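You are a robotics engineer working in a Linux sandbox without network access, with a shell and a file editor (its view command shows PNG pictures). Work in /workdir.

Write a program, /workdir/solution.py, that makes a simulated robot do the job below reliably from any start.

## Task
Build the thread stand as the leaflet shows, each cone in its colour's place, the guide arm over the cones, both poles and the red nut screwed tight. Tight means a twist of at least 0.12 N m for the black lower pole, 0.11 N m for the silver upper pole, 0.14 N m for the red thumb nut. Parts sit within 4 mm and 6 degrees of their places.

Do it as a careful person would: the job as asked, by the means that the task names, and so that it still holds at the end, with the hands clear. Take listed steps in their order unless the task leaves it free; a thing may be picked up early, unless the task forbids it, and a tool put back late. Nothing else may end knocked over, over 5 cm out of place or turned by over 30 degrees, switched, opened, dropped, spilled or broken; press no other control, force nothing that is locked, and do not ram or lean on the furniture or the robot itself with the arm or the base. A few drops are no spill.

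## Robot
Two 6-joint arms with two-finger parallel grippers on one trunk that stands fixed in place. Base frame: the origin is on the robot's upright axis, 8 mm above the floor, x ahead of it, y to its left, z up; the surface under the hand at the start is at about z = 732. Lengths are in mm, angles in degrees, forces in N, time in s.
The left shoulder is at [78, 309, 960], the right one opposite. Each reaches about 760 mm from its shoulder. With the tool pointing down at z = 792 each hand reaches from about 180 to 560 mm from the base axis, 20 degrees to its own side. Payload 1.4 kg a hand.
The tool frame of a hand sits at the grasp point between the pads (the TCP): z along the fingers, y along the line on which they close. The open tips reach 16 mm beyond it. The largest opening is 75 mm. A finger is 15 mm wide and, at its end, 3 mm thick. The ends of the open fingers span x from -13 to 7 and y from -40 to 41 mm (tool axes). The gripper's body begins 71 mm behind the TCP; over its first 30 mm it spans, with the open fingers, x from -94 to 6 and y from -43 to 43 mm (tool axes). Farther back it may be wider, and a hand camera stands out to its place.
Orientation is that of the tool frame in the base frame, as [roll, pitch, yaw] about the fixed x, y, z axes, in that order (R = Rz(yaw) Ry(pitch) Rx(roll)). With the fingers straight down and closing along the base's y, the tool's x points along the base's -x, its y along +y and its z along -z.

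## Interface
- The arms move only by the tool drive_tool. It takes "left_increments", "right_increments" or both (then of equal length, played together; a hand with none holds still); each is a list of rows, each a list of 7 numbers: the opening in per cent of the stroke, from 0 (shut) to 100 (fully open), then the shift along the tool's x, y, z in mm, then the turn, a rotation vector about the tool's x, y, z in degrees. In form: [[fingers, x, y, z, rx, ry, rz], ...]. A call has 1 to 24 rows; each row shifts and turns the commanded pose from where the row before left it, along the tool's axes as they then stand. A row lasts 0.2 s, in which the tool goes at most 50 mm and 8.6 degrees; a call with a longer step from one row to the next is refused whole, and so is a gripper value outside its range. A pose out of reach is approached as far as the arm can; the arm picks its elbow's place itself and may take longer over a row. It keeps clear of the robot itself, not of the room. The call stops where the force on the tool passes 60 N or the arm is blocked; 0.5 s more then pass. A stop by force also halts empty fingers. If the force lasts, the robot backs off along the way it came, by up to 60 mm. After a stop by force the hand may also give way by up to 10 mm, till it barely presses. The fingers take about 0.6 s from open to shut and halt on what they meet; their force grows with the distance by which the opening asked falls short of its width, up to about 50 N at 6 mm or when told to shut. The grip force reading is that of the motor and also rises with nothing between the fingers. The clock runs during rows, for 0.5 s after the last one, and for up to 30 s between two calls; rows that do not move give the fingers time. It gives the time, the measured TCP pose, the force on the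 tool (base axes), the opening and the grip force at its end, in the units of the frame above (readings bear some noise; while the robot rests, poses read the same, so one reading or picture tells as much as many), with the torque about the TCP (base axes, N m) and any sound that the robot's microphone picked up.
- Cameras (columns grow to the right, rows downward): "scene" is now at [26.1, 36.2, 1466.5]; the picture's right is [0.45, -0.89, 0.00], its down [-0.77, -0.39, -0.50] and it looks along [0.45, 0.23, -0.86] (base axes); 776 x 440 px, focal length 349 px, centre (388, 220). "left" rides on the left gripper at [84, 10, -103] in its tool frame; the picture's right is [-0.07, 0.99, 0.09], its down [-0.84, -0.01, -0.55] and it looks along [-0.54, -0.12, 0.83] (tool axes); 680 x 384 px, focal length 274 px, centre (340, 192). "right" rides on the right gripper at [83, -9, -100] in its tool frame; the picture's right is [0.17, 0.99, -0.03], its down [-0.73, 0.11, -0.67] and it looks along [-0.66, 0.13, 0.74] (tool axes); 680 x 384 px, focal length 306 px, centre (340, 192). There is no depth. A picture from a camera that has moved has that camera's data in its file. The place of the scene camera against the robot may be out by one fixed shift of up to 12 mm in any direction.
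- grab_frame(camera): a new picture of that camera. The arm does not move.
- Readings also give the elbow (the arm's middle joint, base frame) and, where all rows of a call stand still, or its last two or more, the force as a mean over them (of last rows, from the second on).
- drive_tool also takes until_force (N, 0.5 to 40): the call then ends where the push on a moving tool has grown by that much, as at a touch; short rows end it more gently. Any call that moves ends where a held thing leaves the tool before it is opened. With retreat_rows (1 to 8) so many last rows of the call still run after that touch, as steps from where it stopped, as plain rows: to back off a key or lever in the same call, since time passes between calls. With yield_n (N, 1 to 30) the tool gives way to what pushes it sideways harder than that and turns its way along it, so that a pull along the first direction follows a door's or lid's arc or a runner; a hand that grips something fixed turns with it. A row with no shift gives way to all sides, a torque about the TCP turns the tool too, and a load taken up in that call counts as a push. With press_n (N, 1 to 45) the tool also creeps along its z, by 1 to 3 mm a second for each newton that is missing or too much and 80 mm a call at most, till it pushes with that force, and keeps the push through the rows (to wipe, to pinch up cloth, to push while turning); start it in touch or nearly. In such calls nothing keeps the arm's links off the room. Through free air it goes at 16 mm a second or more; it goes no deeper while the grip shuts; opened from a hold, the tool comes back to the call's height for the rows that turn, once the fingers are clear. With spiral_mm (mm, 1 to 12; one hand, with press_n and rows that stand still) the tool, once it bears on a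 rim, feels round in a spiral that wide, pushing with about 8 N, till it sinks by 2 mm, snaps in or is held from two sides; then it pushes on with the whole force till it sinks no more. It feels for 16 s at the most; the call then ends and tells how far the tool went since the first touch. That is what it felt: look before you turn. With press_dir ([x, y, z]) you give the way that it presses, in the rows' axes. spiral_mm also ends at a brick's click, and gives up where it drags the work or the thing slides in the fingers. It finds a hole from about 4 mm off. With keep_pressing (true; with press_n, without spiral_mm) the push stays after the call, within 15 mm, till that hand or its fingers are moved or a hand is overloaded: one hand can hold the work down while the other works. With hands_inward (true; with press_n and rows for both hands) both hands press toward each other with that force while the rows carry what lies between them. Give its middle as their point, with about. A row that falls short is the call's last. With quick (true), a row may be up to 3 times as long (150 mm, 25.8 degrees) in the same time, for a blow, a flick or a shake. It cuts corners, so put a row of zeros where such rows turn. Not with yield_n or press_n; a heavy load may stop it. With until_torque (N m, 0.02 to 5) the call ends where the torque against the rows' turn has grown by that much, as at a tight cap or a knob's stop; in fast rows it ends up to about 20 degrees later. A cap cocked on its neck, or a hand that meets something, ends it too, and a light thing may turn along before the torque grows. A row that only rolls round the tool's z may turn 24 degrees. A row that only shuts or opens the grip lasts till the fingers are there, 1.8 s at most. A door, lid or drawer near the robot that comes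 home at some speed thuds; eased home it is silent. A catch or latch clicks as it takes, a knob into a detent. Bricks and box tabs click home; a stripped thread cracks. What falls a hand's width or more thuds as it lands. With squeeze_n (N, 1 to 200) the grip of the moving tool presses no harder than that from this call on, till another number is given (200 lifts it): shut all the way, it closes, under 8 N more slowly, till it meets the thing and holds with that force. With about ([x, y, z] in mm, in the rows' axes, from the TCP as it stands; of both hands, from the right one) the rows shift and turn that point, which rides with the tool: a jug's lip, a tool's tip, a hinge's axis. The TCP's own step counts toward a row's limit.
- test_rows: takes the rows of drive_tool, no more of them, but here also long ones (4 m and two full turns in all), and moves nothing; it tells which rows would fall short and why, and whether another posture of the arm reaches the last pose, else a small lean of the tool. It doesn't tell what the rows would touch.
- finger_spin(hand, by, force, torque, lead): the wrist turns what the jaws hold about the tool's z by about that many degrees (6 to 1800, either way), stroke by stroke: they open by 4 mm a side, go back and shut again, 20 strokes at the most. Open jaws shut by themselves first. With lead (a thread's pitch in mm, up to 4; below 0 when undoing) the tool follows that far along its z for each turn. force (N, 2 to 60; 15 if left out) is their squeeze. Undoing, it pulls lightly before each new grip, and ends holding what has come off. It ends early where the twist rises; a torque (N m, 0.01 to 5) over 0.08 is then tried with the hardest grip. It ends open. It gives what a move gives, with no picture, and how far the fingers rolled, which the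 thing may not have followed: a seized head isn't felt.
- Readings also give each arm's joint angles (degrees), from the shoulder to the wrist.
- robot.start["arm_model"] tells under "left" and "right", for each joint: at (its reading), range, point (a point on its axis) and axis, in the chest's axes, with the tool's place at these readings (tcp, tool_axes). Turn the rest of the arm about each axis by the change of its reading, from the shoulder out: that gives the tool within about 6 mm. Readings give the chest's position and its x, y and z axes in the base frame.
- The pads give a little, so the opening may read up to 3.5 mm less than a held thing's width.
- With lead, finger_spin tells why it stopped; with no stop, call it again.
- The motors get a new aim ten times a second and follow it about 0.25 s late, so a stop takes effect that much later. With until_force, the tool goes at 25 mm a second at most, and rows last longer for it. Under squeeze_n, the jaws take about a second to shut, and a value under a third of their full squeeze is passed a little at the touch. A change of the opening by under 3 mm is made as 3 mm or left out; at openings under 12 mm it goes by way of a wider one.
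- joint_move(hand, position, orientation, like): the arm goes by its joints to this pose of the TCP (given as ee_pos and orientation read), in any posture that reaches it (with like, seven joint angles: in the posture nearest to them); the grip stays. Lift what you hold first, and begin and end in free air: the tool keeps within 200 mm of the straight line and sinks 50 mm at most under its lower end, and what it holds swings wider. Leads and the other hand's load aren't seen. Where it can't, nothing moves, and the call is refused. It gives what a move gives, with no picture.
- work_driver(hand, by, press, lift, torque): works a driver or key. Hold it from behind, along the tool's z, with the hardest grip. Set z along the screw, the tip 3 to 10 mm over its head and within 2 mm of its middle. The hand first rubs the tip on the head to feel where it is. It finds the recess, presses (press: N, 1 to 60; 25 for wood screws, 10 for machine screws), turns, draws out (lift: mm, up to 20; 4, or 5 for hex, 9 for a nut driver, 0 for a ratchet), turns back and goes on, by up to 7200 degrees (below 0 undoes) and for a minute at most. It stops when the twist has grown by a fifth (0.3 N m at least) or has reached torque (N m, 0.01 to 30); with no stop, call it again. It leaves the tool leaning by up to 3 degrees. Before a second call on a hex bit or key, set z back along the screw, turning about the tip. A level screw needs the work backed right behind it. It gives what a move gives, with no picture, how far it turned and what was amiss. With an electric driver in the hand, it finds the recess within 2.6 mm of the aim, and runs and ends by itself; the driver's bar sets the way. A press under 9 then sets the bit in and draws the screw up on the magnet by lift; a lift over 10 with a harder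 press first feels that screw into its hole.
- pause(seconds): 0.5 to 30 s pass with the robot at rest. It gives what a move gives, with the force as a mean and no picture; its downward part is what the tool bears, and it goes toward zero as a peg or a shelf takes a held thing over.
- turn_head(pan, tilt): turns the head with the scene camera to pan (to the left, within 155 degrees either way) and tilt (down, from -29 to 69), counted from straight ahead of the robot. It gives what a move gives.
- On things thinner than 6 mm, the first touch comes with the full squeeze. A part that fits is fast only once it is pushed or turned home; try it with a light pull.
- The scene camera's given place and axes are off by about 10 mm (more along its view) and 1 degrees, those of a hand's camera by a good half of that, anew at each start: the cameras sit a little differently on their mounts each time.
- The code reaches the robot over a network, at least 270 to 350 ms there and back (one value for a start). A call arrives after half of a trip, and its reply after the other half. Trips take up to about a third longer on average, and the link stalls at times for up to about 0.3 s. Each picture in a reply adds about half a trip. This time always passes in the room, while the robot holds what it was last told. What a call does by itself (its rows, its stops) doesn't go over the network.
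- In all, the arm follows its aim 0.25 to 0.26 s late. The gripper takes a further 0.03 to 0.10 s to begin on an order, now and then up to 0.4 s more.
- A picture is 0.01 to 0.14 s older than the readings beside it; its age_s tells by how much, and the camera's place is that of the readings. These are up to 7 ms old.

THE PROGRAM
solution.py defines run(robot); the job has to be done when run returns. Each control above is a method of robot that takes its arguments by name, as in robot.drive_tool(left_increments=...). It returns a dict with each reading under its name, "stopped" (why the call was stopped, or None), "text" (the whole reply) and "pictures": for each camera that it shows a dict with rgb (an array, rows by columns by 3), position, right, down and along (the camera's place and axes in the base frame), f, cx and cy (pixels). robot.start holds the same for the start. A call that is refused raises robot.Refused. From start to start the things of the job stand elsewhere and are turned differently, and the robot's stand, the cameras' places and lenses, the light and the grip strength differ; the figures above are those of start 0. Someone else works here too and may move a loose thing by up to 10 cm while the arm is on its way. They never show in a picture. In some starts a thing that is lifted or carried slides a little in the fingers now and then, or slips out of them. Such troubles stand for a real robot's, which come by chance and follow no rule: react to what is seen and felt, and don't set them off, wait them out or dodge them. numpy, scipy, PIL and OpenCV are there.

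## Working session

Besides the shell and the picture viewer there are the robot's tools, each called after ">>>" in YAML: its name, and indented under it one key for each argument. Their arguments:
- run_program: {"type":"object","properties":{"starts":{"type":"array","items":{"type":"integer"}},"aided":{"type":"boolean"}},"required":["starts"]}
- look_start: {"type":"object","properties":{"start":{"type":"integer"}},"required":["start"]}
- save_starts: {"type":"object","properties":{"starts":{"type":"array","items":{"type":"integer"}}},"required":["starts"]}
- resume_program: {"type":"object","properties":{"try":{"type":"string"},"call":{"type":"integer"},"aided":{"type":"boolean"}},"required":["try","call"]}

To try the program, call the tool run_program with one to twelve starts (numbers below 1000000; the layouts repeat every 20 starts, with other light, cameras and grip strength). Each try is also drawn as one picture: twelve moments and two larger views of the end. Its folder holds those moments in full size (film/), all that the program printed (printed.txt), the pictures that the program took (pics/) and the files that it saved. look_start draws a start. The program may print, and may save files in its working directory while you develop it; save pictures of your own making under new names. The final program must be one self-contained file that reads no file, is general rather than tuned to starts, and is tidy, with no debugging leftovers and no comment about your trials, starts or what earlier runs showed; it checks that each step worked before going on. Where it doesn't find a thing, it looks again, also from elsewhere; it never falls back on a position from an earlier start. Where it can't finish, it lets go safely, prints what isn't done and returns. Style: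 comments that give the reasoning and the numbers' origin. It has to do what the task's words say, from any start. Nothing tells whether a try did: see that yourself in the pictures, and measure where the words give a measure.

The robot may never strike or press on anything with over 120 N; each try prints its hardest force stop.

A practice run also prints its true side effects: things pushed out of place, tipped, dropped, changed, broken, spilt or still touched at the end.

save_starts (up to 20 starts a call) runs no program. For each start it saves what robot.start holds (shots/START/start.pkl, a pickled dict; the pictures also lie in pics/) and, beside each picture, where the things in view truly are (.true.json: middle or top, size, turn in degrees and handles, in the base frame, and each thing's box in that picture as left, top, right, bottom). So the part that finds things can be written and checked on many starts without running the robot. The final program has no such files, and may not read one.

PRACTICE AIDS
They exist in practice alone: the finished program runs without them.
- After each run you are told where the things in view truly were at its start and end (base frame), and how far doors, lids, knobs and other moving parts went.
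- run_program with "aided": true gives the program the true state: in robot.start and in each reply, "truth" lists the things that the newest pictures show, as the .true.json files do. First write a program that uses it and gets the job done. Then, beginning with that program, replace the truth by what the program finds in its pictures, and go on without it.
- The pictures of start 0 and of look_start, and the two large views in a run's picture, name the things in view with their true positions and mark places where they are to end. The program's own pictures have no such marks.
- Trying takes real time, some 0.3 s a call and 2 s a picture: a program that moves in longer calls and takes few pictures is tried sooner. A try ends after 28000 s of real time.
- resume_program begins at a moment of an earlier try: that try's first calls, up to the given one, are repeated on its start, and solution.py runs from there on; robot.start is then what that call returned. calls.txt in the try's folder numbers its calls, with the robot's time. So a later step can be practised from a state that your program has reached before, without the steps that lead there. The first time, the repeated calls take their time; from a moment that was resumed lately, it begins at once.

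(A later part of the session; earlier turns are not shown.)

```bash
# picture, as logarithms, which cancels the light and the camera's colour cast:
# (lightness, red against green, blue against green), lowest and highest.
# ----------------------------------------------------------------------------
BLACK = ((-9, -0.12, -0.2), (-0.8, 0.25, 0.09))
COLOURS = {
    "foot": ((-1.5, -0.3, 0.035), (-0.25, -0.02, 0.35)),
    "rack": ((-1.4, 0.13, -0.9), (0.1, 0.55, -0.2)),
    "guide arm": ((-9, -9, -0.9), (0.1, -0.22, -0.16)),
    "teal cone": ((-9, -9, -0.16), (0, -0.35, 0.4)),
    "orange cone": ((-9, 0.4, -9), (0.1, 1.1, -0.33)),
    "cream cone": ((-1.0, -0.05, -0.4), (0.4, 0.16, -0.07)),
    "dish": BLACK, "lower pole": BLACK,
    "nut": ((-9, 0.65, -0.4), (0, 9, 0.4)),
    "eyelet": ((-1.5, 0.17, 0.02), (0.4, 0.8, 0.45)),
}
CARRIERS = {"rack": RACK_TOP, "foot": FOOT_TOP, "guide arm": GUIDE_TOP}      # flat things that others may lie on
KIT = {"foot": 1, "rack": 1, "guide arm": 1, "teal cone": 1, "orange cone": 1, "cream cone": 1, "lower pole": 1,
       "dish": 3, "centre": 3, "nut": 1, "eyelet": 3, "upper pole": 1, "spindle": 3}


def paint(view, bodies, grow=0):
    """The pixels that these (shape, pose, scale) cover."""
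    mask, C = np.zeros(view.rgb.shape[:2], np.uint8), view.camera.pose()
    for shape, T, scale in bodies:
        for cloud in shape.clouds:
            P = apply(T, cloud * scale)
            P = P[(P - C[:3, 3]) @ C[:3, 2] > 15]
            if len(P) > 2:
                corners = cv2.convexHull(np.round(view.project(P, C) * 8).astype(np.int32))
                cv2.fillConvexPoly(mask, corners, 1, shift=3)
    return cv2.dilate(mask, np.ones((2 * grow + 1,) * 2, np.uint8)) > 0


def bodies_of(things):
    return [(t.shape, t.pose(), t.scale()) for t in things]


def within_reach(P):
    """Whether table points lie before the trunk and within an arm's length (760) of a shoulder."""
    return (P[..., 0] > 140) & (np.hypot(P[..., 0] - 60, np.abs(P[..., 1]) - 300) < 780)


def tones(world, view):
    """The picture as (lightness, red, blue) against the bare table."""
    if view.tones is None:
        logs = np.log(view.smooth + 4)
        raw = np.dstack([logs.mean(2), logs[..., 0] - logs[..., 1], logs[..., 2] - logs[..., 1]])
        grid = np.dstack(np.meshgrid(np.arange(0, view.size[0], 4), np.arange(0, view.size[1], 4)))
        P, some = view.on_plane(grid, world.table_z()), raw[::4, ::4]
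        grey = (np.abs(some[..., 1:]).max(2) < 0.25) & (some[..., 0] > np.percentile(some[..., 0], 95) - 0.6)
        bare = grey & (np.abs(P[..., 0] - 480) < 220) & (np.abs(P[..., 1] - 150) < 480)
        bare &= ~paint(view, bodies_of(world.things))[::4, ::4]
        view.tones = raw - np.median(some[bare if bare.sum() > 100 else grey if grey.any() else ...], axis=0)
    return view.tones


def colour_mask(world, view, kind):
    tone = tones(world, view)
    if kind in COLOURS:
        return cv2.inRange(tone, *COLOURS[kind]) > 0
    # White and steel have the table's hue, so they are told by their lightness against what is around.
    light = np.clip(tone[..., 0] * 100 + 180, 0, 255).astype(np.uint8)
    around = cv2.medianBlur(np.maximum(light, 150)[::3, ::3], 31)
    against = light - cv2.resize(around, tuple(view.size.tolist())).astype(float)
    if kind == "centre":
        return (against > 9) & (np.abs(tone[..., 1:]).max(2) < 0.09)
    return (np.abs(against) > 12) & (np.abs(tone[..., 1:]).max(2) < 0.4)


def has_colour(world, view, thing):
    """Whether the picture has the thing's colour where the thing is believed to show."""
    if thing.kind not in COLOURS:
        return True
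    P = thing.point(thing.shape.cloud[::len(thing.shape.cloud) // 300 + 1])
    uv = view.project(P)
    seen = view.inside(uv) & world.visible(P, view.camera.pose()[:3, 3], world.blockers(), thing)
    uv = np.round(uv[seen]).astype(int)
    return not len(uv) or colour_mask(world, view, thing.kind)[uv[:, 1], uv[:, 0]].mean() > 0.3


def resting_poses(kind, fallen):
    """The ways a part can rest on a level face, each as a pose over the origin."""
    shape = SHAPES[kind]
    if kind in CARRIERS:
        turns = [turn(Z * yaw) for yaw in range(0, 360, 6)]
    else:
        turns = [np.eye(3)]
        if fallen:
            turns += [turn(X * 180)] * (kind in ("eyelet", "nut", "centre"))
            turns += [turn(Z * yaw) @ turn(X * tilt) for tilt in FALLEN_TILTS.get(kind, ()) for yaw in range(0, 360, 15)]
    return [pose(R, -(R @ shape.middle) * [1, 1, 0] - Z * (shape.cloud @ R[2]).min()) for R in turns]


# How far a fallen part's axis is from upright, by its profile; an eyelet also rests on stem and rim.
FALLEN_TILTS = {"eyelet": (54, 90), "spindle": (90,), "lower pole": (90,), "upper pole": (90,), "centre": (100,),
                "nut": (90,), **{cone: (94,) for cone in CONES}}


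def resting_place(world, view, kind, uv, height):
    """The point under a thing whose middle, height above its support, shows at uv."""
    for carrier in world.things if kind not in CARRIERS else ():
        if carrier.kind in CARRIERS and carrier.parent is world.table:
            top = CARRIERS[carrier.kind] * carrier.scale()
            P = view.on_plane(uv, world.table_z() + top + height) - Z * height
            if carrier.shape.distance(apply(inv(carrier.pose()), [P - Z]) / carrier.scale())[0] < 1:
                return P
    return view.on_plane(uv, world.table_z() + height) - Z * height


def best_overlap(world, view, kind, mask, unknown, blob, rests):
    """The resting poses, moved to where their silhouettes cover a blob best: (overlap, pose)."""
    shape, scale, results = SHAPES[kind], world.belief.x[world.size][0], []
    left, top, width, height = blob
    middle = np.array([left + (width - 1) / 2, top + (height - 1) / 2])
    for rest in rests:
        rest = pose(rest[:3, :3], rest[:3, 3] * scale)
        lift = apply(rest, shape.middle * scale)[2]
        drawn = paint(view, [(shape, shifted(rest, resting_place(world, view, kind, middle, lift)), scale)])
        x, y, w, h = cv2.boundingRect(drawn.astype(np.uint8))
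        if not w:
            continue
        # The silhouette with a border of three pixels, slid over the blob.
        inner = np.pad(drawn[y:y + h, x:x + w], 3).astype(np.float32)
        border = cv2.dilate(inner, np.ones((7, 7), np.uint8)) - inner
        slide = np.abs([width - w, height - h]) // 2 + np.array([w, h]) // 4 + 2
        size, at = tuple((2 * slide + [w + 6, h + 6]).tolist()), (x + (w - 1) / 2, y + (h - 1) / 2)
        coloured, hidden = cv2.getRectSubPix(mask, size, at), cv2.getRectSubPix(unknown, size, at)
        covered, spilt, covered_up = (cv2.matchTemplate(a, b, cv2.TM_CCORR)
                                      for a, b in ((coloured, inner), (coloured, border), (hidden, inner)))
        overlap = covered / (inner.sum() - 0.8 * covered_up + spilt)
        _, best, _, where = cv2.minMaxLoc(overlap)
        results.append((best, shifted(rest, resting_place(world, view, kind, middle + where - slide, lift))))
    return sorted(results, key=lambda result: -result[0])


def overlaps_others(world, thing):
    P = thing.point(thing.shape.cloud[::3])
    return any(t is not thing and t.kind not in CARRIERS
               and t.shape.distance(apply(inv(t.pose()), P) / t.scale()).min() < -5 for t in world.things)


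def find_one(world, view, kind, fallen=False):
    """Look in a picture for one more thing of a kind; add it to the world if it is there."""
    shape, eye = SHAPES[kind], view.camera.pose()[:3, 3]
    others = [t for t in world.things if t.kind not in CARRIERS or kind in CARRIERS or kind not in COLOURS
              or t.kind == "rack" and kind in CONES]
    unknown = paint(view, bodies_of(others) + world.robot_bodies(), 1)
    mask = colour_mask(world, view, kind) & ~unknown
    joined = cv2.morphologyEx(mask.astype(np.uint8), cv2.MORPH_CLOSE, np.ones((3, 3), np.uint8))
    _, _, stats, middles = cv2.connectedComponentsWithStats(joined)
    mask, unknown, guesses = mask.astype(np.float32), unknown.astype(np.float32), []
    for (*blob, area), middle in zip(stats[1:], middles[1:]):
        if area < 4:
            continue
        P = view.on_plane(middle, world.table_z() + shape.middle[2])
        across = 2 * shape.radius * view.f / norm(P - eye)
        if within_reach(P) and area > 0.02 * across ** 2 and 0.25 * across < max(blob[2:]) < 4 * across:
            guesses += best_overlap(world, view, kind, mask, unknown, blob, resting_poses(kind, fallen))[:1]
    for overlap, T in sorted(guesses, key=lambda guess: -guess[0])[:5]:
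        if overlap < (0.4 if kind in COLOURS else 0.2):
            break
        # The rack's board is square, so its holes and block have to tell its front.
        spins = (0, 90, 180, 270) if kind == "rack" else (0,)
        spin = min(spins, key=lambda spin: abs(wrap(heading(T[:3, 1]) + spin)))
        free_spin = 4.0 * (kind in CARRIERS) + 12.0 * (5 < tilt_of(T) < 175)
        thing = world.add(kind, world.table, inv(world.table.pose()) @ T @ pose(turn(Z * spin)),
                          lying(2 + 0.004 * norm(T[:3, 3] - eye), free_spin))
        if world.fit(view, [thing], world.blockers(), lambda t: not overlaps_others(world, t)):
            return thing
        world.forget(thing)
    return None


def find_leaflet(world, view):
    """Slide the leaflet's pattern of ink and paper over the table behind the foot."""
    ink = on_leaflet([(-130, 232), (-150, 238), (-170, 240), (-185, 240), (135, 60), (150, 65), (172, 65), (185, 60),
                      (145, 35), (175, 35), (-55, 218), (40, 222), (70, 217), (150, 224), (180, 217), (-165, 128),
                      (-140, 122), (-70, 126), (-40, 120)])
    paper = on_leaflet([(u, v) for u in (-195, -95, 10, 95, 205) for v in (272, 95)]
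                       + [(60, 308), (120, 308), (190, 308), (-160, 205), (160, 18), (100, 45), (-110, 45),
                          (10, 45), (105, 150), (205, 150), (10, 150)])
    light = cv2.GaussianBlur(tones(world, view)[..., 0], (0, 0), 1.2)
    foot, C, best = world.one("foot").pose()[:3, 3], view.camera.pose(), (-np.inf, None)
    places = foot + np.array(list(itertools.product(range(40, 400, 7), range(-350, 550, 7), [0])))
    for yaw in range(-130, -49, 4):
        R = turn(Z * yaw)
        dark, bright = (cv2.remap(light, view.project(places[:, None] + P @ R.T, C).astype(np.float32), None,
                                  cv2.INTER_LINEAR) for P in (ink, paper))
        contrast = bright.mean(1) - 2 * bright.std(1) - np.maximum(dark, -0.9).mean(1)
        if contrast.max() > best[0]:
            best = contrast.max(), pose(R, places[contrast.argmax()] * [1, 1, 0])
    leaflet = world.add("leaflet", world.table, best[1], lying(10, 4, 2, 1))
    if not world.fit(view, [leaflet], world.blockers()):
        world.forget(leaflet)


def read_colour_order(world, view):
    """The cones from left to right, from step 6 and from the picture of the finished stand.
    None unless one order fits clearly best."""
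    leaflet, tone = world.one("leaflet"), tones(world, view)
    printed = {"teal cone": (-0.7, 0.0), "orange cone": (0.6, -0.5), "cream cone": (0.05, -0.2)}
    misfits = dict.fromkeys(itertools.permutations(CONES), 0.0)
    for spots in ([(-77.5, 164), (-53.5, 160), (-30.5, 156)], [(34.5, 46), (54.5, 42.5), (72, 39)]):
        P = leaflet.point(on_leaflet(spots))
        uv = np.round(view.project(P)).astype(int)
        if (view.inside(uv) & world.visible(P, view.camera.pose()[:3, 3], world.blockers(), leaflet)).all():
            for order in misfits:
                misfits[order] += np.sum((tone[uv[:, 1], uv[:, 0], 1:] - [printed[cone] for cone in order]) ** 2)
    first, second = sorted(misfits, key=misfits.get)[:2]
    return first if misfits[second] - misfits[first] > 0.2 else None


def find_upper_pole(world, view):
    """Steel mirrors the rack, so there the pole shows by its edges only. It stands in the
    rack's back row, on the other side than the black one."""
    rack, lower = world.one("rack"), world.one("lower pole")
    if rack is None or lower is None:
        return None
    side = -np.sign(apply(inv(rack.pose()), lower.pose()[:3, 3])[0])
    ignore = paint(view, bodies_of(t for t in world.things if t is not rack), 1)
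    pole = world.add("upper pole", world.table, inv(world.table.pose()) @ pose(p=rack.point([43 * side, 58, RACK_TOP])),
                     lying(12))
    if world.fit(view, [pole], world.blockers(), ignore=ignore):
        return pole
    world.forget(pole)
    return None


def find_missing(world, view):
    """Add whatever of the kit isn't known yet and shows in this picture."""
    for kind, count in KIT.items():
        if kind == "upper pole" and not world.all(kind):
            find_upper_pole(world, view)
        while kind not in ("upper pole", "spindle") and len(world.all(kind)) < count:
            thing = find_one(world, view, kind)
            if thing is None:
                break
            if kind == "rack":
                for place in RACK_SPINDLES:
                    world.add("spindle", thing, pose(p=place), lying(0.2, tilt=0.4))
        if world.one("foot") and not world.one("leaflet") and kind == "foot":
            find_leaflet(world, view)
E
python3 - <<'E'
import re
s=open('/workdir/src/b_shapes.py').read()
s=s.replace("        self.cloud = np.vstack([s.cloud(step) for s in solids])","        self.clouds = [s.cloud(step) for s in solids]\n        self.cloud = np.vstack(self.clouds)")
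open('/workdir/src/b_shapes.py','w').write(s)
E
cat > build.sh <<'E'
#!/bin/bash
# build.sh [extra files appended for practice]
cd /workdir; cat src/[a-y]_*.py > core.py; cat core.py "$@" > solution.py; python3 -c "import ast;ast.parse(open('solution.py').read())"
E
chmod +x build.sh; ./build.sh
cat > dv.py <<'E'
import os; os.environ['OMP_NUM_THREADS']='1'; os.environ['OPENBLAS_NUM_THREADS']='1'
from core import *
import pickle,glob,time
np.set_printoptions(precision=2,suppress=True,linewidth=170)
NAME={'steel spindle':'spindle','black cone dish':'dish','white cone centre':'centre','teal thread cone':'teal cone','orange thread cone':'orange cone','cream thread cone':'cream cone','green guide arm':'guide arm','pink thread eyelet':'eyelet','black lower pole':'lower pole','silver upper pole':'upper pole','parts rack':'rack','thread stand foot':'foot','red thumb nut':'nut'}
def overlay(w,v,sc=2):
    im=cv2.resize(v.rgb[...,::-1].astype(np.uint8),None,fx=sc,fy=sc,interpolation=cv2.INTER_CUBIC);B=w.blockers()
    for t in w.things:
        o=w.outline(v,t,B)
        if o:
            for u in v.project(t.point(o.points)): cv2.circle(im,tuple(np.round(((u+.5)*sc-.5)*8).astype(int).tolist()),6,(0,255,255) if (t.match or 0)>=.55 else (0,0,255),-1,cv2.LINE_AA,3)
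    return im
def compare(w,T):
    E=[];miss=[]
    for t in T:
        c=[x.point(x.shape.middle)-t['centre'] for x in w.all(NAME[t['name']])]
        e=min(c,key=norm) if c else None
        if e is None or norm(e)>45: miss.append(NAME[t['name']])
        else: E.append(e)
    return np.array(E),miss
E
cat > t1.py <<'E'
from dv import *
import tr,sys
for i in map(int,sys.argv[1:]):
    s=pickle.load(open(f'shots/{i}/start.pkl','rb'));t0=time.time();w=World(s);v=w.view('scene',s['pictures']['scene']);find_missing(w,v)
    E,miss=compare(w,tr.truth(i));o=read_colour_order(w,v) if w.one('leaflet') else 'noleaf'
    print(i,round(time.time()-t0,1),E.mean(0),abs(E-np.median(E,0)).max(0),'miss',miss,'lack',[k for k,n in KIT.items() if len(w.all(k))<n],o and ''.join(x[0] for x in o),w.one('foot').pose()[:2,3],round(heading(w.one('foot').pose()[:3,1])))
    cv2.imwrite(f'v/s{i}.png',overlay(w,v))
E
python3 t1.py $(seq 0 19)
```

```text
0 1.6 [-3.07  3.65  5.12] [6.46 5.72 0.79] miss ['centre', 'centre', 'centre'] lack ['centre', 'upper pole'] toc [527.54 180.88] 29
1 1.8 [-8.14 -8.97  2.66] [15.81  4.72  0.43] miss ['dish', 'centre', 'dish', 'centre', 'centre'] lack ['centre', 'nut'] None [542.72 166.51] -3
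2 1.7 [-18.74  -0.87  -1.32] [7.97 8.16 0.98] miss ['dish', 'centre', 'dish', 'centre', 'dish'] lack ['dish', 'centre', 'nut', 'upper pole'] tco [476.49 181.47] -2
3 1.2 [  3.77   4.34 -11.62] [2.92 5.67 0.8 ] miss ['centre', 'centre', 'centre'] lack ['centre'] tco [583.57 187.26] 51
4 1.6 [-5.73  8.31 -7.82] [12.83 16.72  1.01] miss ['centre', 'centre', 'dish', 'centre'] lack ['centre'] toc [498.98  39.88] 13
5 1.7 [ 5.5  13.78  0.09] [8.57 4.8  0.39] miss ['centre', 'dish', 'centre', 'centre', 'lower pole'] lack ['centre', 'nut'] cot [538.86  11.84] -13
6 1.5 [ 2.32  9.96 -3.88] [12.75 13.96  0.91] miss ['dish', 'centre'] lack ['dish', 'centre', 'upper pole'] toc [496.31 144.64] -8
7 1.9 [ -7.1  -21.89   7.12] [7.37 9.93 1.04] miss ['centre', 'teal cone', 'centre', 'centre'] lack ['teal cone', 'centre', 'upper pole'] tco [549.59 147.43] 39
8 1.7 [ 1.81  6.61 -8.24] [8.14 8.21 0.87] miss ['centre', 'dish', 'centre', 'centre'] lack ['dish'] tco [521.38 110.95] -2
9 2.0 [10.71  5.52  3.04] [2.73 2.13 0.44] miss ['centre', 'centre'] lack ['centre'] tco [579.52   6.53] 4
10 2.2 [ 10.98   7.92 -13.36] [13.12  8.26  0.89] miss ['centre', 'dish', 'centre', 'centre', 'eyelet'] lack ['nut', 'eyelet'] otc [539.87 194.56] 25
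11 1.5 [ 2.88 -7.68 -7.6 ] [17.1  31.14  1.73] miss ['dish', 'centre', 'centre', 'centre', 'eyelet'] lack ['centre', 'eyelet'] None [499.62  78.41] -2
12 1.7 [-25.78   4.79  -8.78] [11.06  9.85  0.51] miss ['spindle', 'centre', 'spindle', 'dish', 'centre', 'spindle', 'centre', 'eyelet'] lack ['centre', 'eyelet', 'upper pole'] tco [491.72 131.89] -5
13 1.2 [ 7.88 19.37 -7.17] [13.89 21.04  2.95] miss ['centre'] lack ['nut', 'upper pole'] tco [579.5  185.66] -29
14 1.3 [ 3.61  3.08 -6.87] [4.57 3.57 0.85] miss ['lower pole'] lack ['lower pole', 'eyelet', 'upper pole'] tco [633.38 144.13] 44
15 2.0 [ 3.86  5.6  -8.03] [5.69 4.02 0.91] miss ['centre', 'centre', 'centre'] lack ['centre'] toc [622.2  105.41] -21
16 2.5 [ 20.91  10.08 -10.62] [16.22 31.01  2.53] miss ['dish', 'dish', 'dish', 'centre'] lack ['centre'] tco [555.4  -39.12] -4
17 1.3 [-21.6   -7.09   1.25] [6.64 2.64 0.71] miss ['centre', 'centre', 'dish', 'centre', 'eyelet'] lack ['upper pole'] cot [549.24 181.21] 0
18 1.8 [  0.12  15.58 -15.29] [ 9.27 20.37  1.14] miss ['centre', 'centre', 'dish', 'centre'] lack [] toc [452.45   9.18] 11
19 1.4 [ 18.72  15.76 -12.19] [14.21 26.22  1.4 ] miss ['centre', 'dish', 'centre', 'dish'] lack ['centre', 'upper pole'] tco [565.82 178.81] 44
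```

```bash
cd /workdir && wc -l src/*.py && cat build.sh
```

```text
  158 src/a_geom.py
  158 src/b_shapes.py
  278 src/c_kin.py
  293 src/d_world.py
  246 src/e_find.py
 1133 total
#!/bin/bash
# build.sh [extra files appended for practice]
cd /workdir; cat src/[a-y]_*.py > core.py; cat core.py "$@" > solution.py; python3 -c "import ast;ast.parse(open('solution.py').read())"
```

```bash
cd /workdir && cat src/a_geom.py src/b_shapes.py
```

```text
import itertools

import cv2
import numpy as np
from scipy.spatial import ConvexHull
from scipy.spatial.transform import Rotation

# ----------------------------------------------------------------------------
# Frames. A pose is a 4 x 4 matrix; lengths are in mm and angles in degrees.
# ----------------------------------------------------------------------------
X, Y, Z = np.eye(3)
RAD = np.pi / 180
norm = np.linalg.norm


def unit(v):
    return np.asarray(v, float) / np.maximum(norm(v, axis=-1, keepdims=True), 1e-9)


def turn(vector):
    """The rotation matrix of a rotation vector."""
    return cv2.Rodrigues(np.asarray(vector, float) * RAD)[0]


def turn_of(R):
    """The rotation vector of a rotation matrix."""
    return Rotation.from_matrix(R).as_rotvec() / RAD


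def swing(a, b):
    """The shortest rotation vector that takes direction a to direction b."""
    axis = np.cross(a, b)
    if norm(axis) < 1e-9:
        return np.zeros(3) if np.dot(a, b) > 0 else 180 * unit(np.cross(a, X + 0.3 * Y))
    return unit(axis) * np.arctan2(norm(axis), np.dot(a, b)) / RAD


def pose(R=np.eye(3), p=(0, 0, 0)):
    T = np.eye(4)
    T[:3, :3], T[:3, 3] = R, p
    return T


def inv(T):
    return pose(T[:3, :3].T, -T[:3, :3].T @ T[:3, 3])


def apply(T, points):
    return np.asarray(points, float) @ T[:3, :3].T + T[:3, 3]


def shifted(T, by):
    return pose(T[:3, :3], T[:3, 3] + by)


def turned(T, vector, about):
    R = turn(vector)
    return pose(R, about - R @ about) @ T


def between(A, B, share):
    R = A[:3, :3] @ turn(share * turn_of(A[:3, :3].T @ B[:3, :3]))
    return pose(R, A[:3, 3] + share * (B[:3, 3] - A[:3, 3]))


def apart(A, B):
    """The distance and the angle between two poses."""
    return norm(A[:3, 3] - B[:3, 3]), norm(turn_of(A[:3, :3].T @ B[:3, :3]))


def heading(v):
    return np.arctan2(v[1], v[0]) / RAD


def wrap(angle):
    return (angle + 180) % 360 - 180


def tilt_of(T):
    return np.arccos(np.clip(T[2, 2], -1, 1)) / RAD


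# ----------------------------------------------------------------------------
# Solids (for clearance and for what hides what) and edges (for the pictures).
# ----------------------------------------------------------------------------
class Round:
    """A truncated cone along z."""

    def __init__(self, r0, z0, r1, z1, x=0.0, y=0.0):
        self.r0, self.z0, self.r1, self.z1, self.at = r0, z0, r1, z1, np.array([x, y, 0.0])
        self.slope = (r1 - r0) / (z1 - z0)

    def distance(self, P):
        z = np.clip(P[:, 2], self.z0, self.z1)
        side = np.hypot(P[:, 0] - self.at[0], P[:, 1] - self.at[1]) - self.r0 - self.slope * (z - self.z0)
        end = np.maximum(self.z0 - P[:, 2], P[:, 2] - self.z1)
        return np.where((side > 0) & (end > 0), np.hypot(side, end), np.maximum(side, end))

    def hides(self, P, eye, grow):
        """Which of the lines from the points P to the eye pass through the grown solid."""
        D, Q = eye - P, P - self.at
        dz = np.where(np.abs(D[:, 2]) < 1e-9, 1e-9, D[:, 2])
        ta, tb = (self.z0 - grow - Q[:, 2]) / dz, (self.z1 + grow - Q[:, 2]) / dz
        lo, hi = np.maximum(np.minimum(ta, tb), 0), np.minimum(np.maximum(ta, tb), 1)
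        r, dr = self.r0 + grow + self.slope * (Q[:, 2] - self.z0), self.slope * dz
        a = D[:, 0] ** 2 + D[:, 1] ** 2 - dr ** 2
        b = Q[:, 0] * D[:, 0] + Q[:, 1] * D[:, 1] - r * dr
        c = Q[:, 0] ** 2 + Q[:, 1] ** 2 - r ** 2
        t = np.array([lo, hi, np.clip(-b / np.maximum(a, 1e-9), lo, hi)])
        return (lo < hi) & ((a * t * t + 2 * b * t + c).min(0) < 0)

    def cloud(self, step):
        """Points all over the surface."""
        rings = [(r, z) for r, z in np.linspace((self.r0, self.z0), (self.r1, self.z1),
                                                int((self.z1 - self.z0) / step) + 2)]
        rings += [(r, self.z1) for r in np.arange(self.r1 - step, 0, -step)]
        return np.vstack([ring(r, z, max(6, int(2 * np.pi * r / step))) + self.at for r, z in rings])


class Hull:
    """The convex hull of some corners."""

    def __init__(self, corners):
        self.corners = np.asarray(corners, float)
        hull = ConvexHull(self.corners)
        self.faces, self.planes = hull.simplices, np.unique(hull.equations.round(5), axis=0)

    def distance(self, P):
        return (P @ self.planes[:, :3].T + self.planes[:, 3]).max(1)

    def hides(self, P, eye, grow):
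        start = P @ self.planes[:, :3].T + self.planes[:, 3] - grow
        rate = (eye - P) @ self.planes[:, :3].T
        rate = np.where(np.abs(rate) < 1e-9, 1e-9, rate)
        t = -start / rate
        return np.where(rate < 0, t, 0).max(1, initial=0) < np.where(rate > 0, t, 1).min(1, initial=1)

    def cloud(self, step):
        points = []
        for a, b, c in self.corners[self.faces]:
            n = int(max(norm(b - a), norm(c - a), norm(c - b)) / step) + 1
            i, j = np.nonzero(np.add.outer(np.arange(n + 1), np.arange(n + 1)) <= n)
            points.append(a + np.outer(i / n, b - a) + np.outer(j / n, c - a))
        points = np.vstack([self.corners] + points)
        return points[np.unique(np.round(points / step), axis=0, return_index=True)[1]]


def ring(r, z, n):
    a = np.arange(n) * 2 * np.pi / n
    return np.stack([r * np.cos(a), r * np.sin(a), np.full(n, float(z))], 1)


def slab(outline, z0, z1):
    return Hull([(x, y, z) for x, y in outline for z in (z0, z1)])


def box(x0, x1, y0, y1, z0, z1):
    return Hull(list(itertools.product((x0, x1), (y0, y1), (z0, z1))))


class Shape:
    """Solids, and the edges by which a camera knows them: the sides of round solids,
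    circles (r, z, x, y) and straight lines. Faint circles help a fit but prove nothing."""

    def __init__(self, solids, sides=(), circles=(), lines=(), faint=(), step=5.0):
        self.solids, self.sides, self.lines = solids, sides, [np.array(line, float) for line in lines]
        self.circles = [(c, True) for c in circles] + [(c, False) for c in faint]
        self.clouds = [s.cloud(step) for s in solids]
        self.cloud = np.vstack(self.clouds)
        self.low, self.high = self.cloud.min(0), self.cloud.max(0)
        self.middle = (self.low + self.high) / 2
        self.radius = norm(self.cloud - self.middle, axis=1).max()

    def distance(self, P):
        return np.min([s.distance(P) for s in self.solids], axis=0)

    def hides(self, P, eye, grow):
        hidden = np.zeros(len(P), bool)
        near = norm(np.cross(unit(P - eye), self.middle - eye), axis=1) < self.radius + grow + 1
        if near.any():
            hidden[near] = np.any([s.hides(P[near], eye, grow) for s in self.solids], axis=0)
        return hidden

    def edges(self, eye, step):
        """Points on the edges as seen from eye, their tangents, and which must show."""
        lines, found = list(self.lines), []
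        for s in self.sides:
            e = eye - s.at
            graze = (s.r0 + s.slope * (e[2] - s.z0)) / max(np.hypot(e[0], e[1]), 1e-6)
            if abs(graze) < 0.95:
                for a in np.arctan2(e[1], e[0]) + np.array([-1, 1]) * np.arccos(graze):
                    out = np.array([np.cos(a), np.sin(a), 0])
                    lines.append(s.at + [out * s.r0 + Z * s.z0, out * s.r1 + Z * s.z1])
        for a, b in lines:
            n = int(norm(b - a) / step) + 1
            found.append((a + np.outer((np.arange(n) + 0.5) / n, b - a), np.tile(unit(b - a), (n, 1)), [True] * n))
        for (r, z, *at), sure in self.circles:
            P = ring(r, z, max(10, int(2 * np.pi * r / step)))
            found.append((P + [*(at or (0, 0)), 0], np.cross(Z, P) / r, [sure] * len(P)))
        return [np.concatenate(column) for column in zip(*found)]


def rim(outline, heights, trim=4.0):
    """The straight edges of an outline at some heights, without their rounded corners."""
    lines = []
    for a, b in zip(np.array(outline, float), np.roll(outline, -1, axis=0)):
        lines += [((*(a + trim * unit(b - a)), z), (*(b - trim * unit(b - a)), z)) for z in heights]
    return lines


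def lathe(profile, sides, circles, faint=()):
    solids = [Round(*piece) for piece in profile]
    return Shape(solids, [solids[i] for i in sides], circles, faint=faint, step=4.0)


# ----------------------------------------------------------------------------
# The kit, measured by fitting these outlines to close pictures. A kit's size
# differs by some percent as a whole; that factor is estimated with the poses.
# Each part's origin is in the middle of its underside, z up.
# ----------------------------------------------------------------------------
FOOT_TOP, BOSS_TOP, STUD_TOP = 18.7, 28.4, 40.0
FOOT_HOLES = [(k * 84.2, -27.5) for k in (-1, 0, 1)]     # left to right, as the leaflet shows them
FOOT_STUD = (0.0, 45.9)
RACK_TOP, RACK_BLOCK_TOP = 20.9, 45.4
RACK_SPINDLES = [(x, -2.3, 7.5) for x in (-71.7, -23.9, 23.9)]
GUIDE_TOP, GUIDE_HUB_TOP = 4.4, 18.5
GUIDE_HOLES = [(k * 84.2, -36.8) for k in (-1, 0, 1)]
GUIDE_HUB = (0.0, 36.8)
LOWER_SHOULDER, LOWER_TOP = 119.0, 130.0
UPPER_SHOULDER, UPPER_TOP = 99.3, 128.0
SPINDLE_LENGTH = 104.5
LEAFLET_UP = np.array([0, np.sin(30 * RAD), np.cos(30 * RAD)])   # it leans back by 30 degrees


def foot_shape():
    outline = [(-129.2, -68.9), (129.2, -68.9), (129.2, 10.6), (28.7, 67.9), (-28.7, 67.9), (-129.2, 10.6)]
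    boss = Round(13.0, FOOT_TOP, 10.4, BOSS_TOP, *FOOT_STUD)
    stud = Round(3.3, BOSS_TOP, 3.3, STUD_TOP, *FOOT_STUD)
    return Shape([slab(outline, 0, FOOT_TOP), boss, stud], [stud], [(3.6, FOOT_TOP, *at) for at in FOOT_HOLES],
                 rim(outline, (0.3, FOOT_TOP)),
                 [(13.0, FOOT_TOP, *FOOT_STUD), (10.4, BOSS_TOP, *FOOT_STUD), (2.9, STUD_TOP, *FOOT_STUD)], step=7.0)


def rack_shape():
    board = [(-100.4, -98.0), (100.4, -98.0), (100.4, 98.0), (-100.4, 98.0)]
    block = [(-88.9, -15.7), (41.2, -15.7), (41.2, 11.2), (-88.9, 11.2)]
    return Shape([slab(board, 0, RACK_TOP), slab(block, RACK_TOP, RACK_BLOCK_TOP)], (),
                 [(4.3, RACK_TOP, x, -69.2) for x, _, _ in RACK_SPINDLES],
                 rim(board, (0, RACK_TOP)) + rim(block, (RACK_TOP, RACK_BLOCK_TOP))[:2], step=8.0)


def guide_shape():
    hub = Round(10.3, 0, 10.3, GUIDE_HUB_TOP, *GUIDE_HUB)
    outline = [(-7.5, 30), (-7.5, -26.2), (-97.6, -26.2), (-97.6, -47.4), (97.6, -47.4), (97.6, -26.2),
               (7.5, -26.2), (7.5, 30)]
    return Shape([box(-97.6, 97.6, -47.4, -26.2, 0, GUIDE_TOP), box(-7.5, 7.5, -28, 30, 0, GUIDE_TOP), hub], [hub],
                 [(4.3, GUIDE_TOP, *at) for at in GUIDE_HOLES]
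                 + [(r, z, *GUIDE_HUB) for r, z in ((10.3, GUIDE_HUB_TOP), (3.8, GUIDE_HUB_TOP), (10.3, 0.2))],
                 rim(outline, (0, GUIDE_TOP))[:-2], step=4.0)


def on_leaflet(points):
    """Points given across and up the sheet, in the leaflet's frame."""
    points = np.array(points, float)
    return points[:, :1] * X + points[:, 1:] * LEAFLET_UP


def leaflet_shape():
    sheet = on_leaflet([(-223.5, 6), (223.5, 6), (223.5, 324.5), (-223.5, 324.5)])
    plan = on_leaflet([(114, 29.5), (206.5, 29.5), (206.5, 58.5), (170, 79.5), (150, 79.5), (114, 58.5)])
    lines = [line for corners in (sheet, plan) for line in zip(corners, np.roll(corners, -1, axis=0))]
    return Shape([Hull([*sheet, (-223.5, 165, 0), (223.5, 165, 0)])], lines=lines, step=14.0)


CONE = lathe([(25.5, 0, 25.0, 9.6), (27.5, 9.6, 21.5, 93.2), (21.5, 93.2, 13.8, 98.0), (13.8, 98.0, 13.0, 104.8)],
             [1], [(27.5, 9.6), (21.5, 93.2), (10.4, 104.8)], [(13.8, 98.0), (13.0, 104.8)])
SHAPES = {
    "foot": foot_shape(), "rack": rack_shape(), "guide arm": guide_shape(), "leaflet": leaflet_shape(),
    "teal cone": CONE, "orange cone": CONE, "cream cone": CONE,
    "dish": lathe([(37.0, 0, 37.0, 3.5), (10.1, 3.5, 10.1, 16.5)], [], [(37.0, 0), (37.0, 3.5)],
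                  [(10.1, 16.5), (4.0, 16.5)]),
    "centre": lathe([(20.2, 0, 15.1, 28.4)], [0], [(15.1, 28.4), (3.8, 28.4)], [(20.2, 0)]),
    "eyelet": lathe([(3.8, 0, 3.8, 4.3), (6.9, 4.3, 6.9, 13.0)], [1], [(6.9, 4.3), (6.9, 13.0)],
                    [(3.8, 0), (2.5, 13.6), (2.5, -0.1)]),
    "nut": lathe([(8.0, 0, 8.0, 5.1), (14.5, 5.1, 14.5, 15.6)], [1], [(14.5, 5.1), (14.5, 15.6), (3.6, 15.6)]),
    "spindle": lathe([(3.7, 0, 3.7, SPINDLE_LENGTH)], [0], [], [(3.7, 0.6), (3.7, SPINDLE_LENGTH - 0.6)]),
    "lower pole": lathe([(8.25, 0, 8.25, LOWER_SHOULDER), (3.65, LOWER_SHOULDER, 3.65, LOWER_TOP)], [0, 1],
                        [(8.25, 0), (8.25, LOWER_SHOULDER)], [(3.65, LOWER_TOP - 0.6)]),
    "upper pole": lathe([(7.5, 0, 7.5, UPPER_SHOULDER), (3.65, UPPER_SHOULDER, 3.65, UPPER_TOP)], [0, 1],
                        [], [(7.5, 0), (7.5, UPPER_SHOULDER), (3.65, UPPER_TOP - 0.6)]),
}
CONES = ("teal cone", "orange cone", "cream cone")


def finger_shape(side):
    """A finger in tool axes, its pad at y = 0: a triangular plate, straight on the camera's
    side. Its outline was triangulated from pictures at different openings."""
    cuts = [(15.0, -5.3, 2.8), (-12.2, -29.5, 7.7), (-44.8, -62.0, 21.5), (-57.0, -94.0, 23.0)]
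    solids = [Hull([(x, side * y, z) for z, back, thick in pair for x in (back, 5.4) for y in (0, thick)])
              for pair in zip(cuts, cuts[1:])]
    line = np.array([(5.3, 21.5, -44.8), (5.3, 7.7, -12.2), (5.4, 2.75, 15.1), (5.1, 0.2, 14.7), (-5.3, 0.15, 14.8),
                     (-17.8, 0.2, 1.0), (-36.2, 1.4, -19.2)]) * [1, side, 1]
    return Shape(solids, lines=list(zip(line, line[1:])), step=9.0)


# The rest of the robot, from the task's figures and from pictures of it; a little generous.
FINGERS = {side: finger_shape(side) for side in (-1, 1)}
PALM = Shape([box(-95, 8, -50, 50, -82, -55), Round(31, -190, 31, -82, -44, 0), box(-20, 88, -12, 12, -122, -102)],
             step=14.0)
CAMERA_BOX = Shape([box(-17, 17, -15, 15, -26, -1)], step=10.0)      # in the camera's axes
WRIST = Shape([box(-105, -30, -33, 33, 20, 106), box(-45, 38, -42, 42, -38, 45)], step=22.0)
FOREARM = Shape([box(-98, 35, -45, 45, -40, 70), box(-95, -25, -36, 36, 70, 245)], step=25.0)
UPPER_ARM = Shape([Round(52, -40, 48, 264)], step=28.0)
TRUNK = Shape([box(-80, 160, -450, 450, 865, 895), Round(40, 895, 40, 1400, -45, 0)], step=18.0)
FINGER_END = 15.5      # how far the tips reach beyond the TCP
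STROKE = 75.0
```

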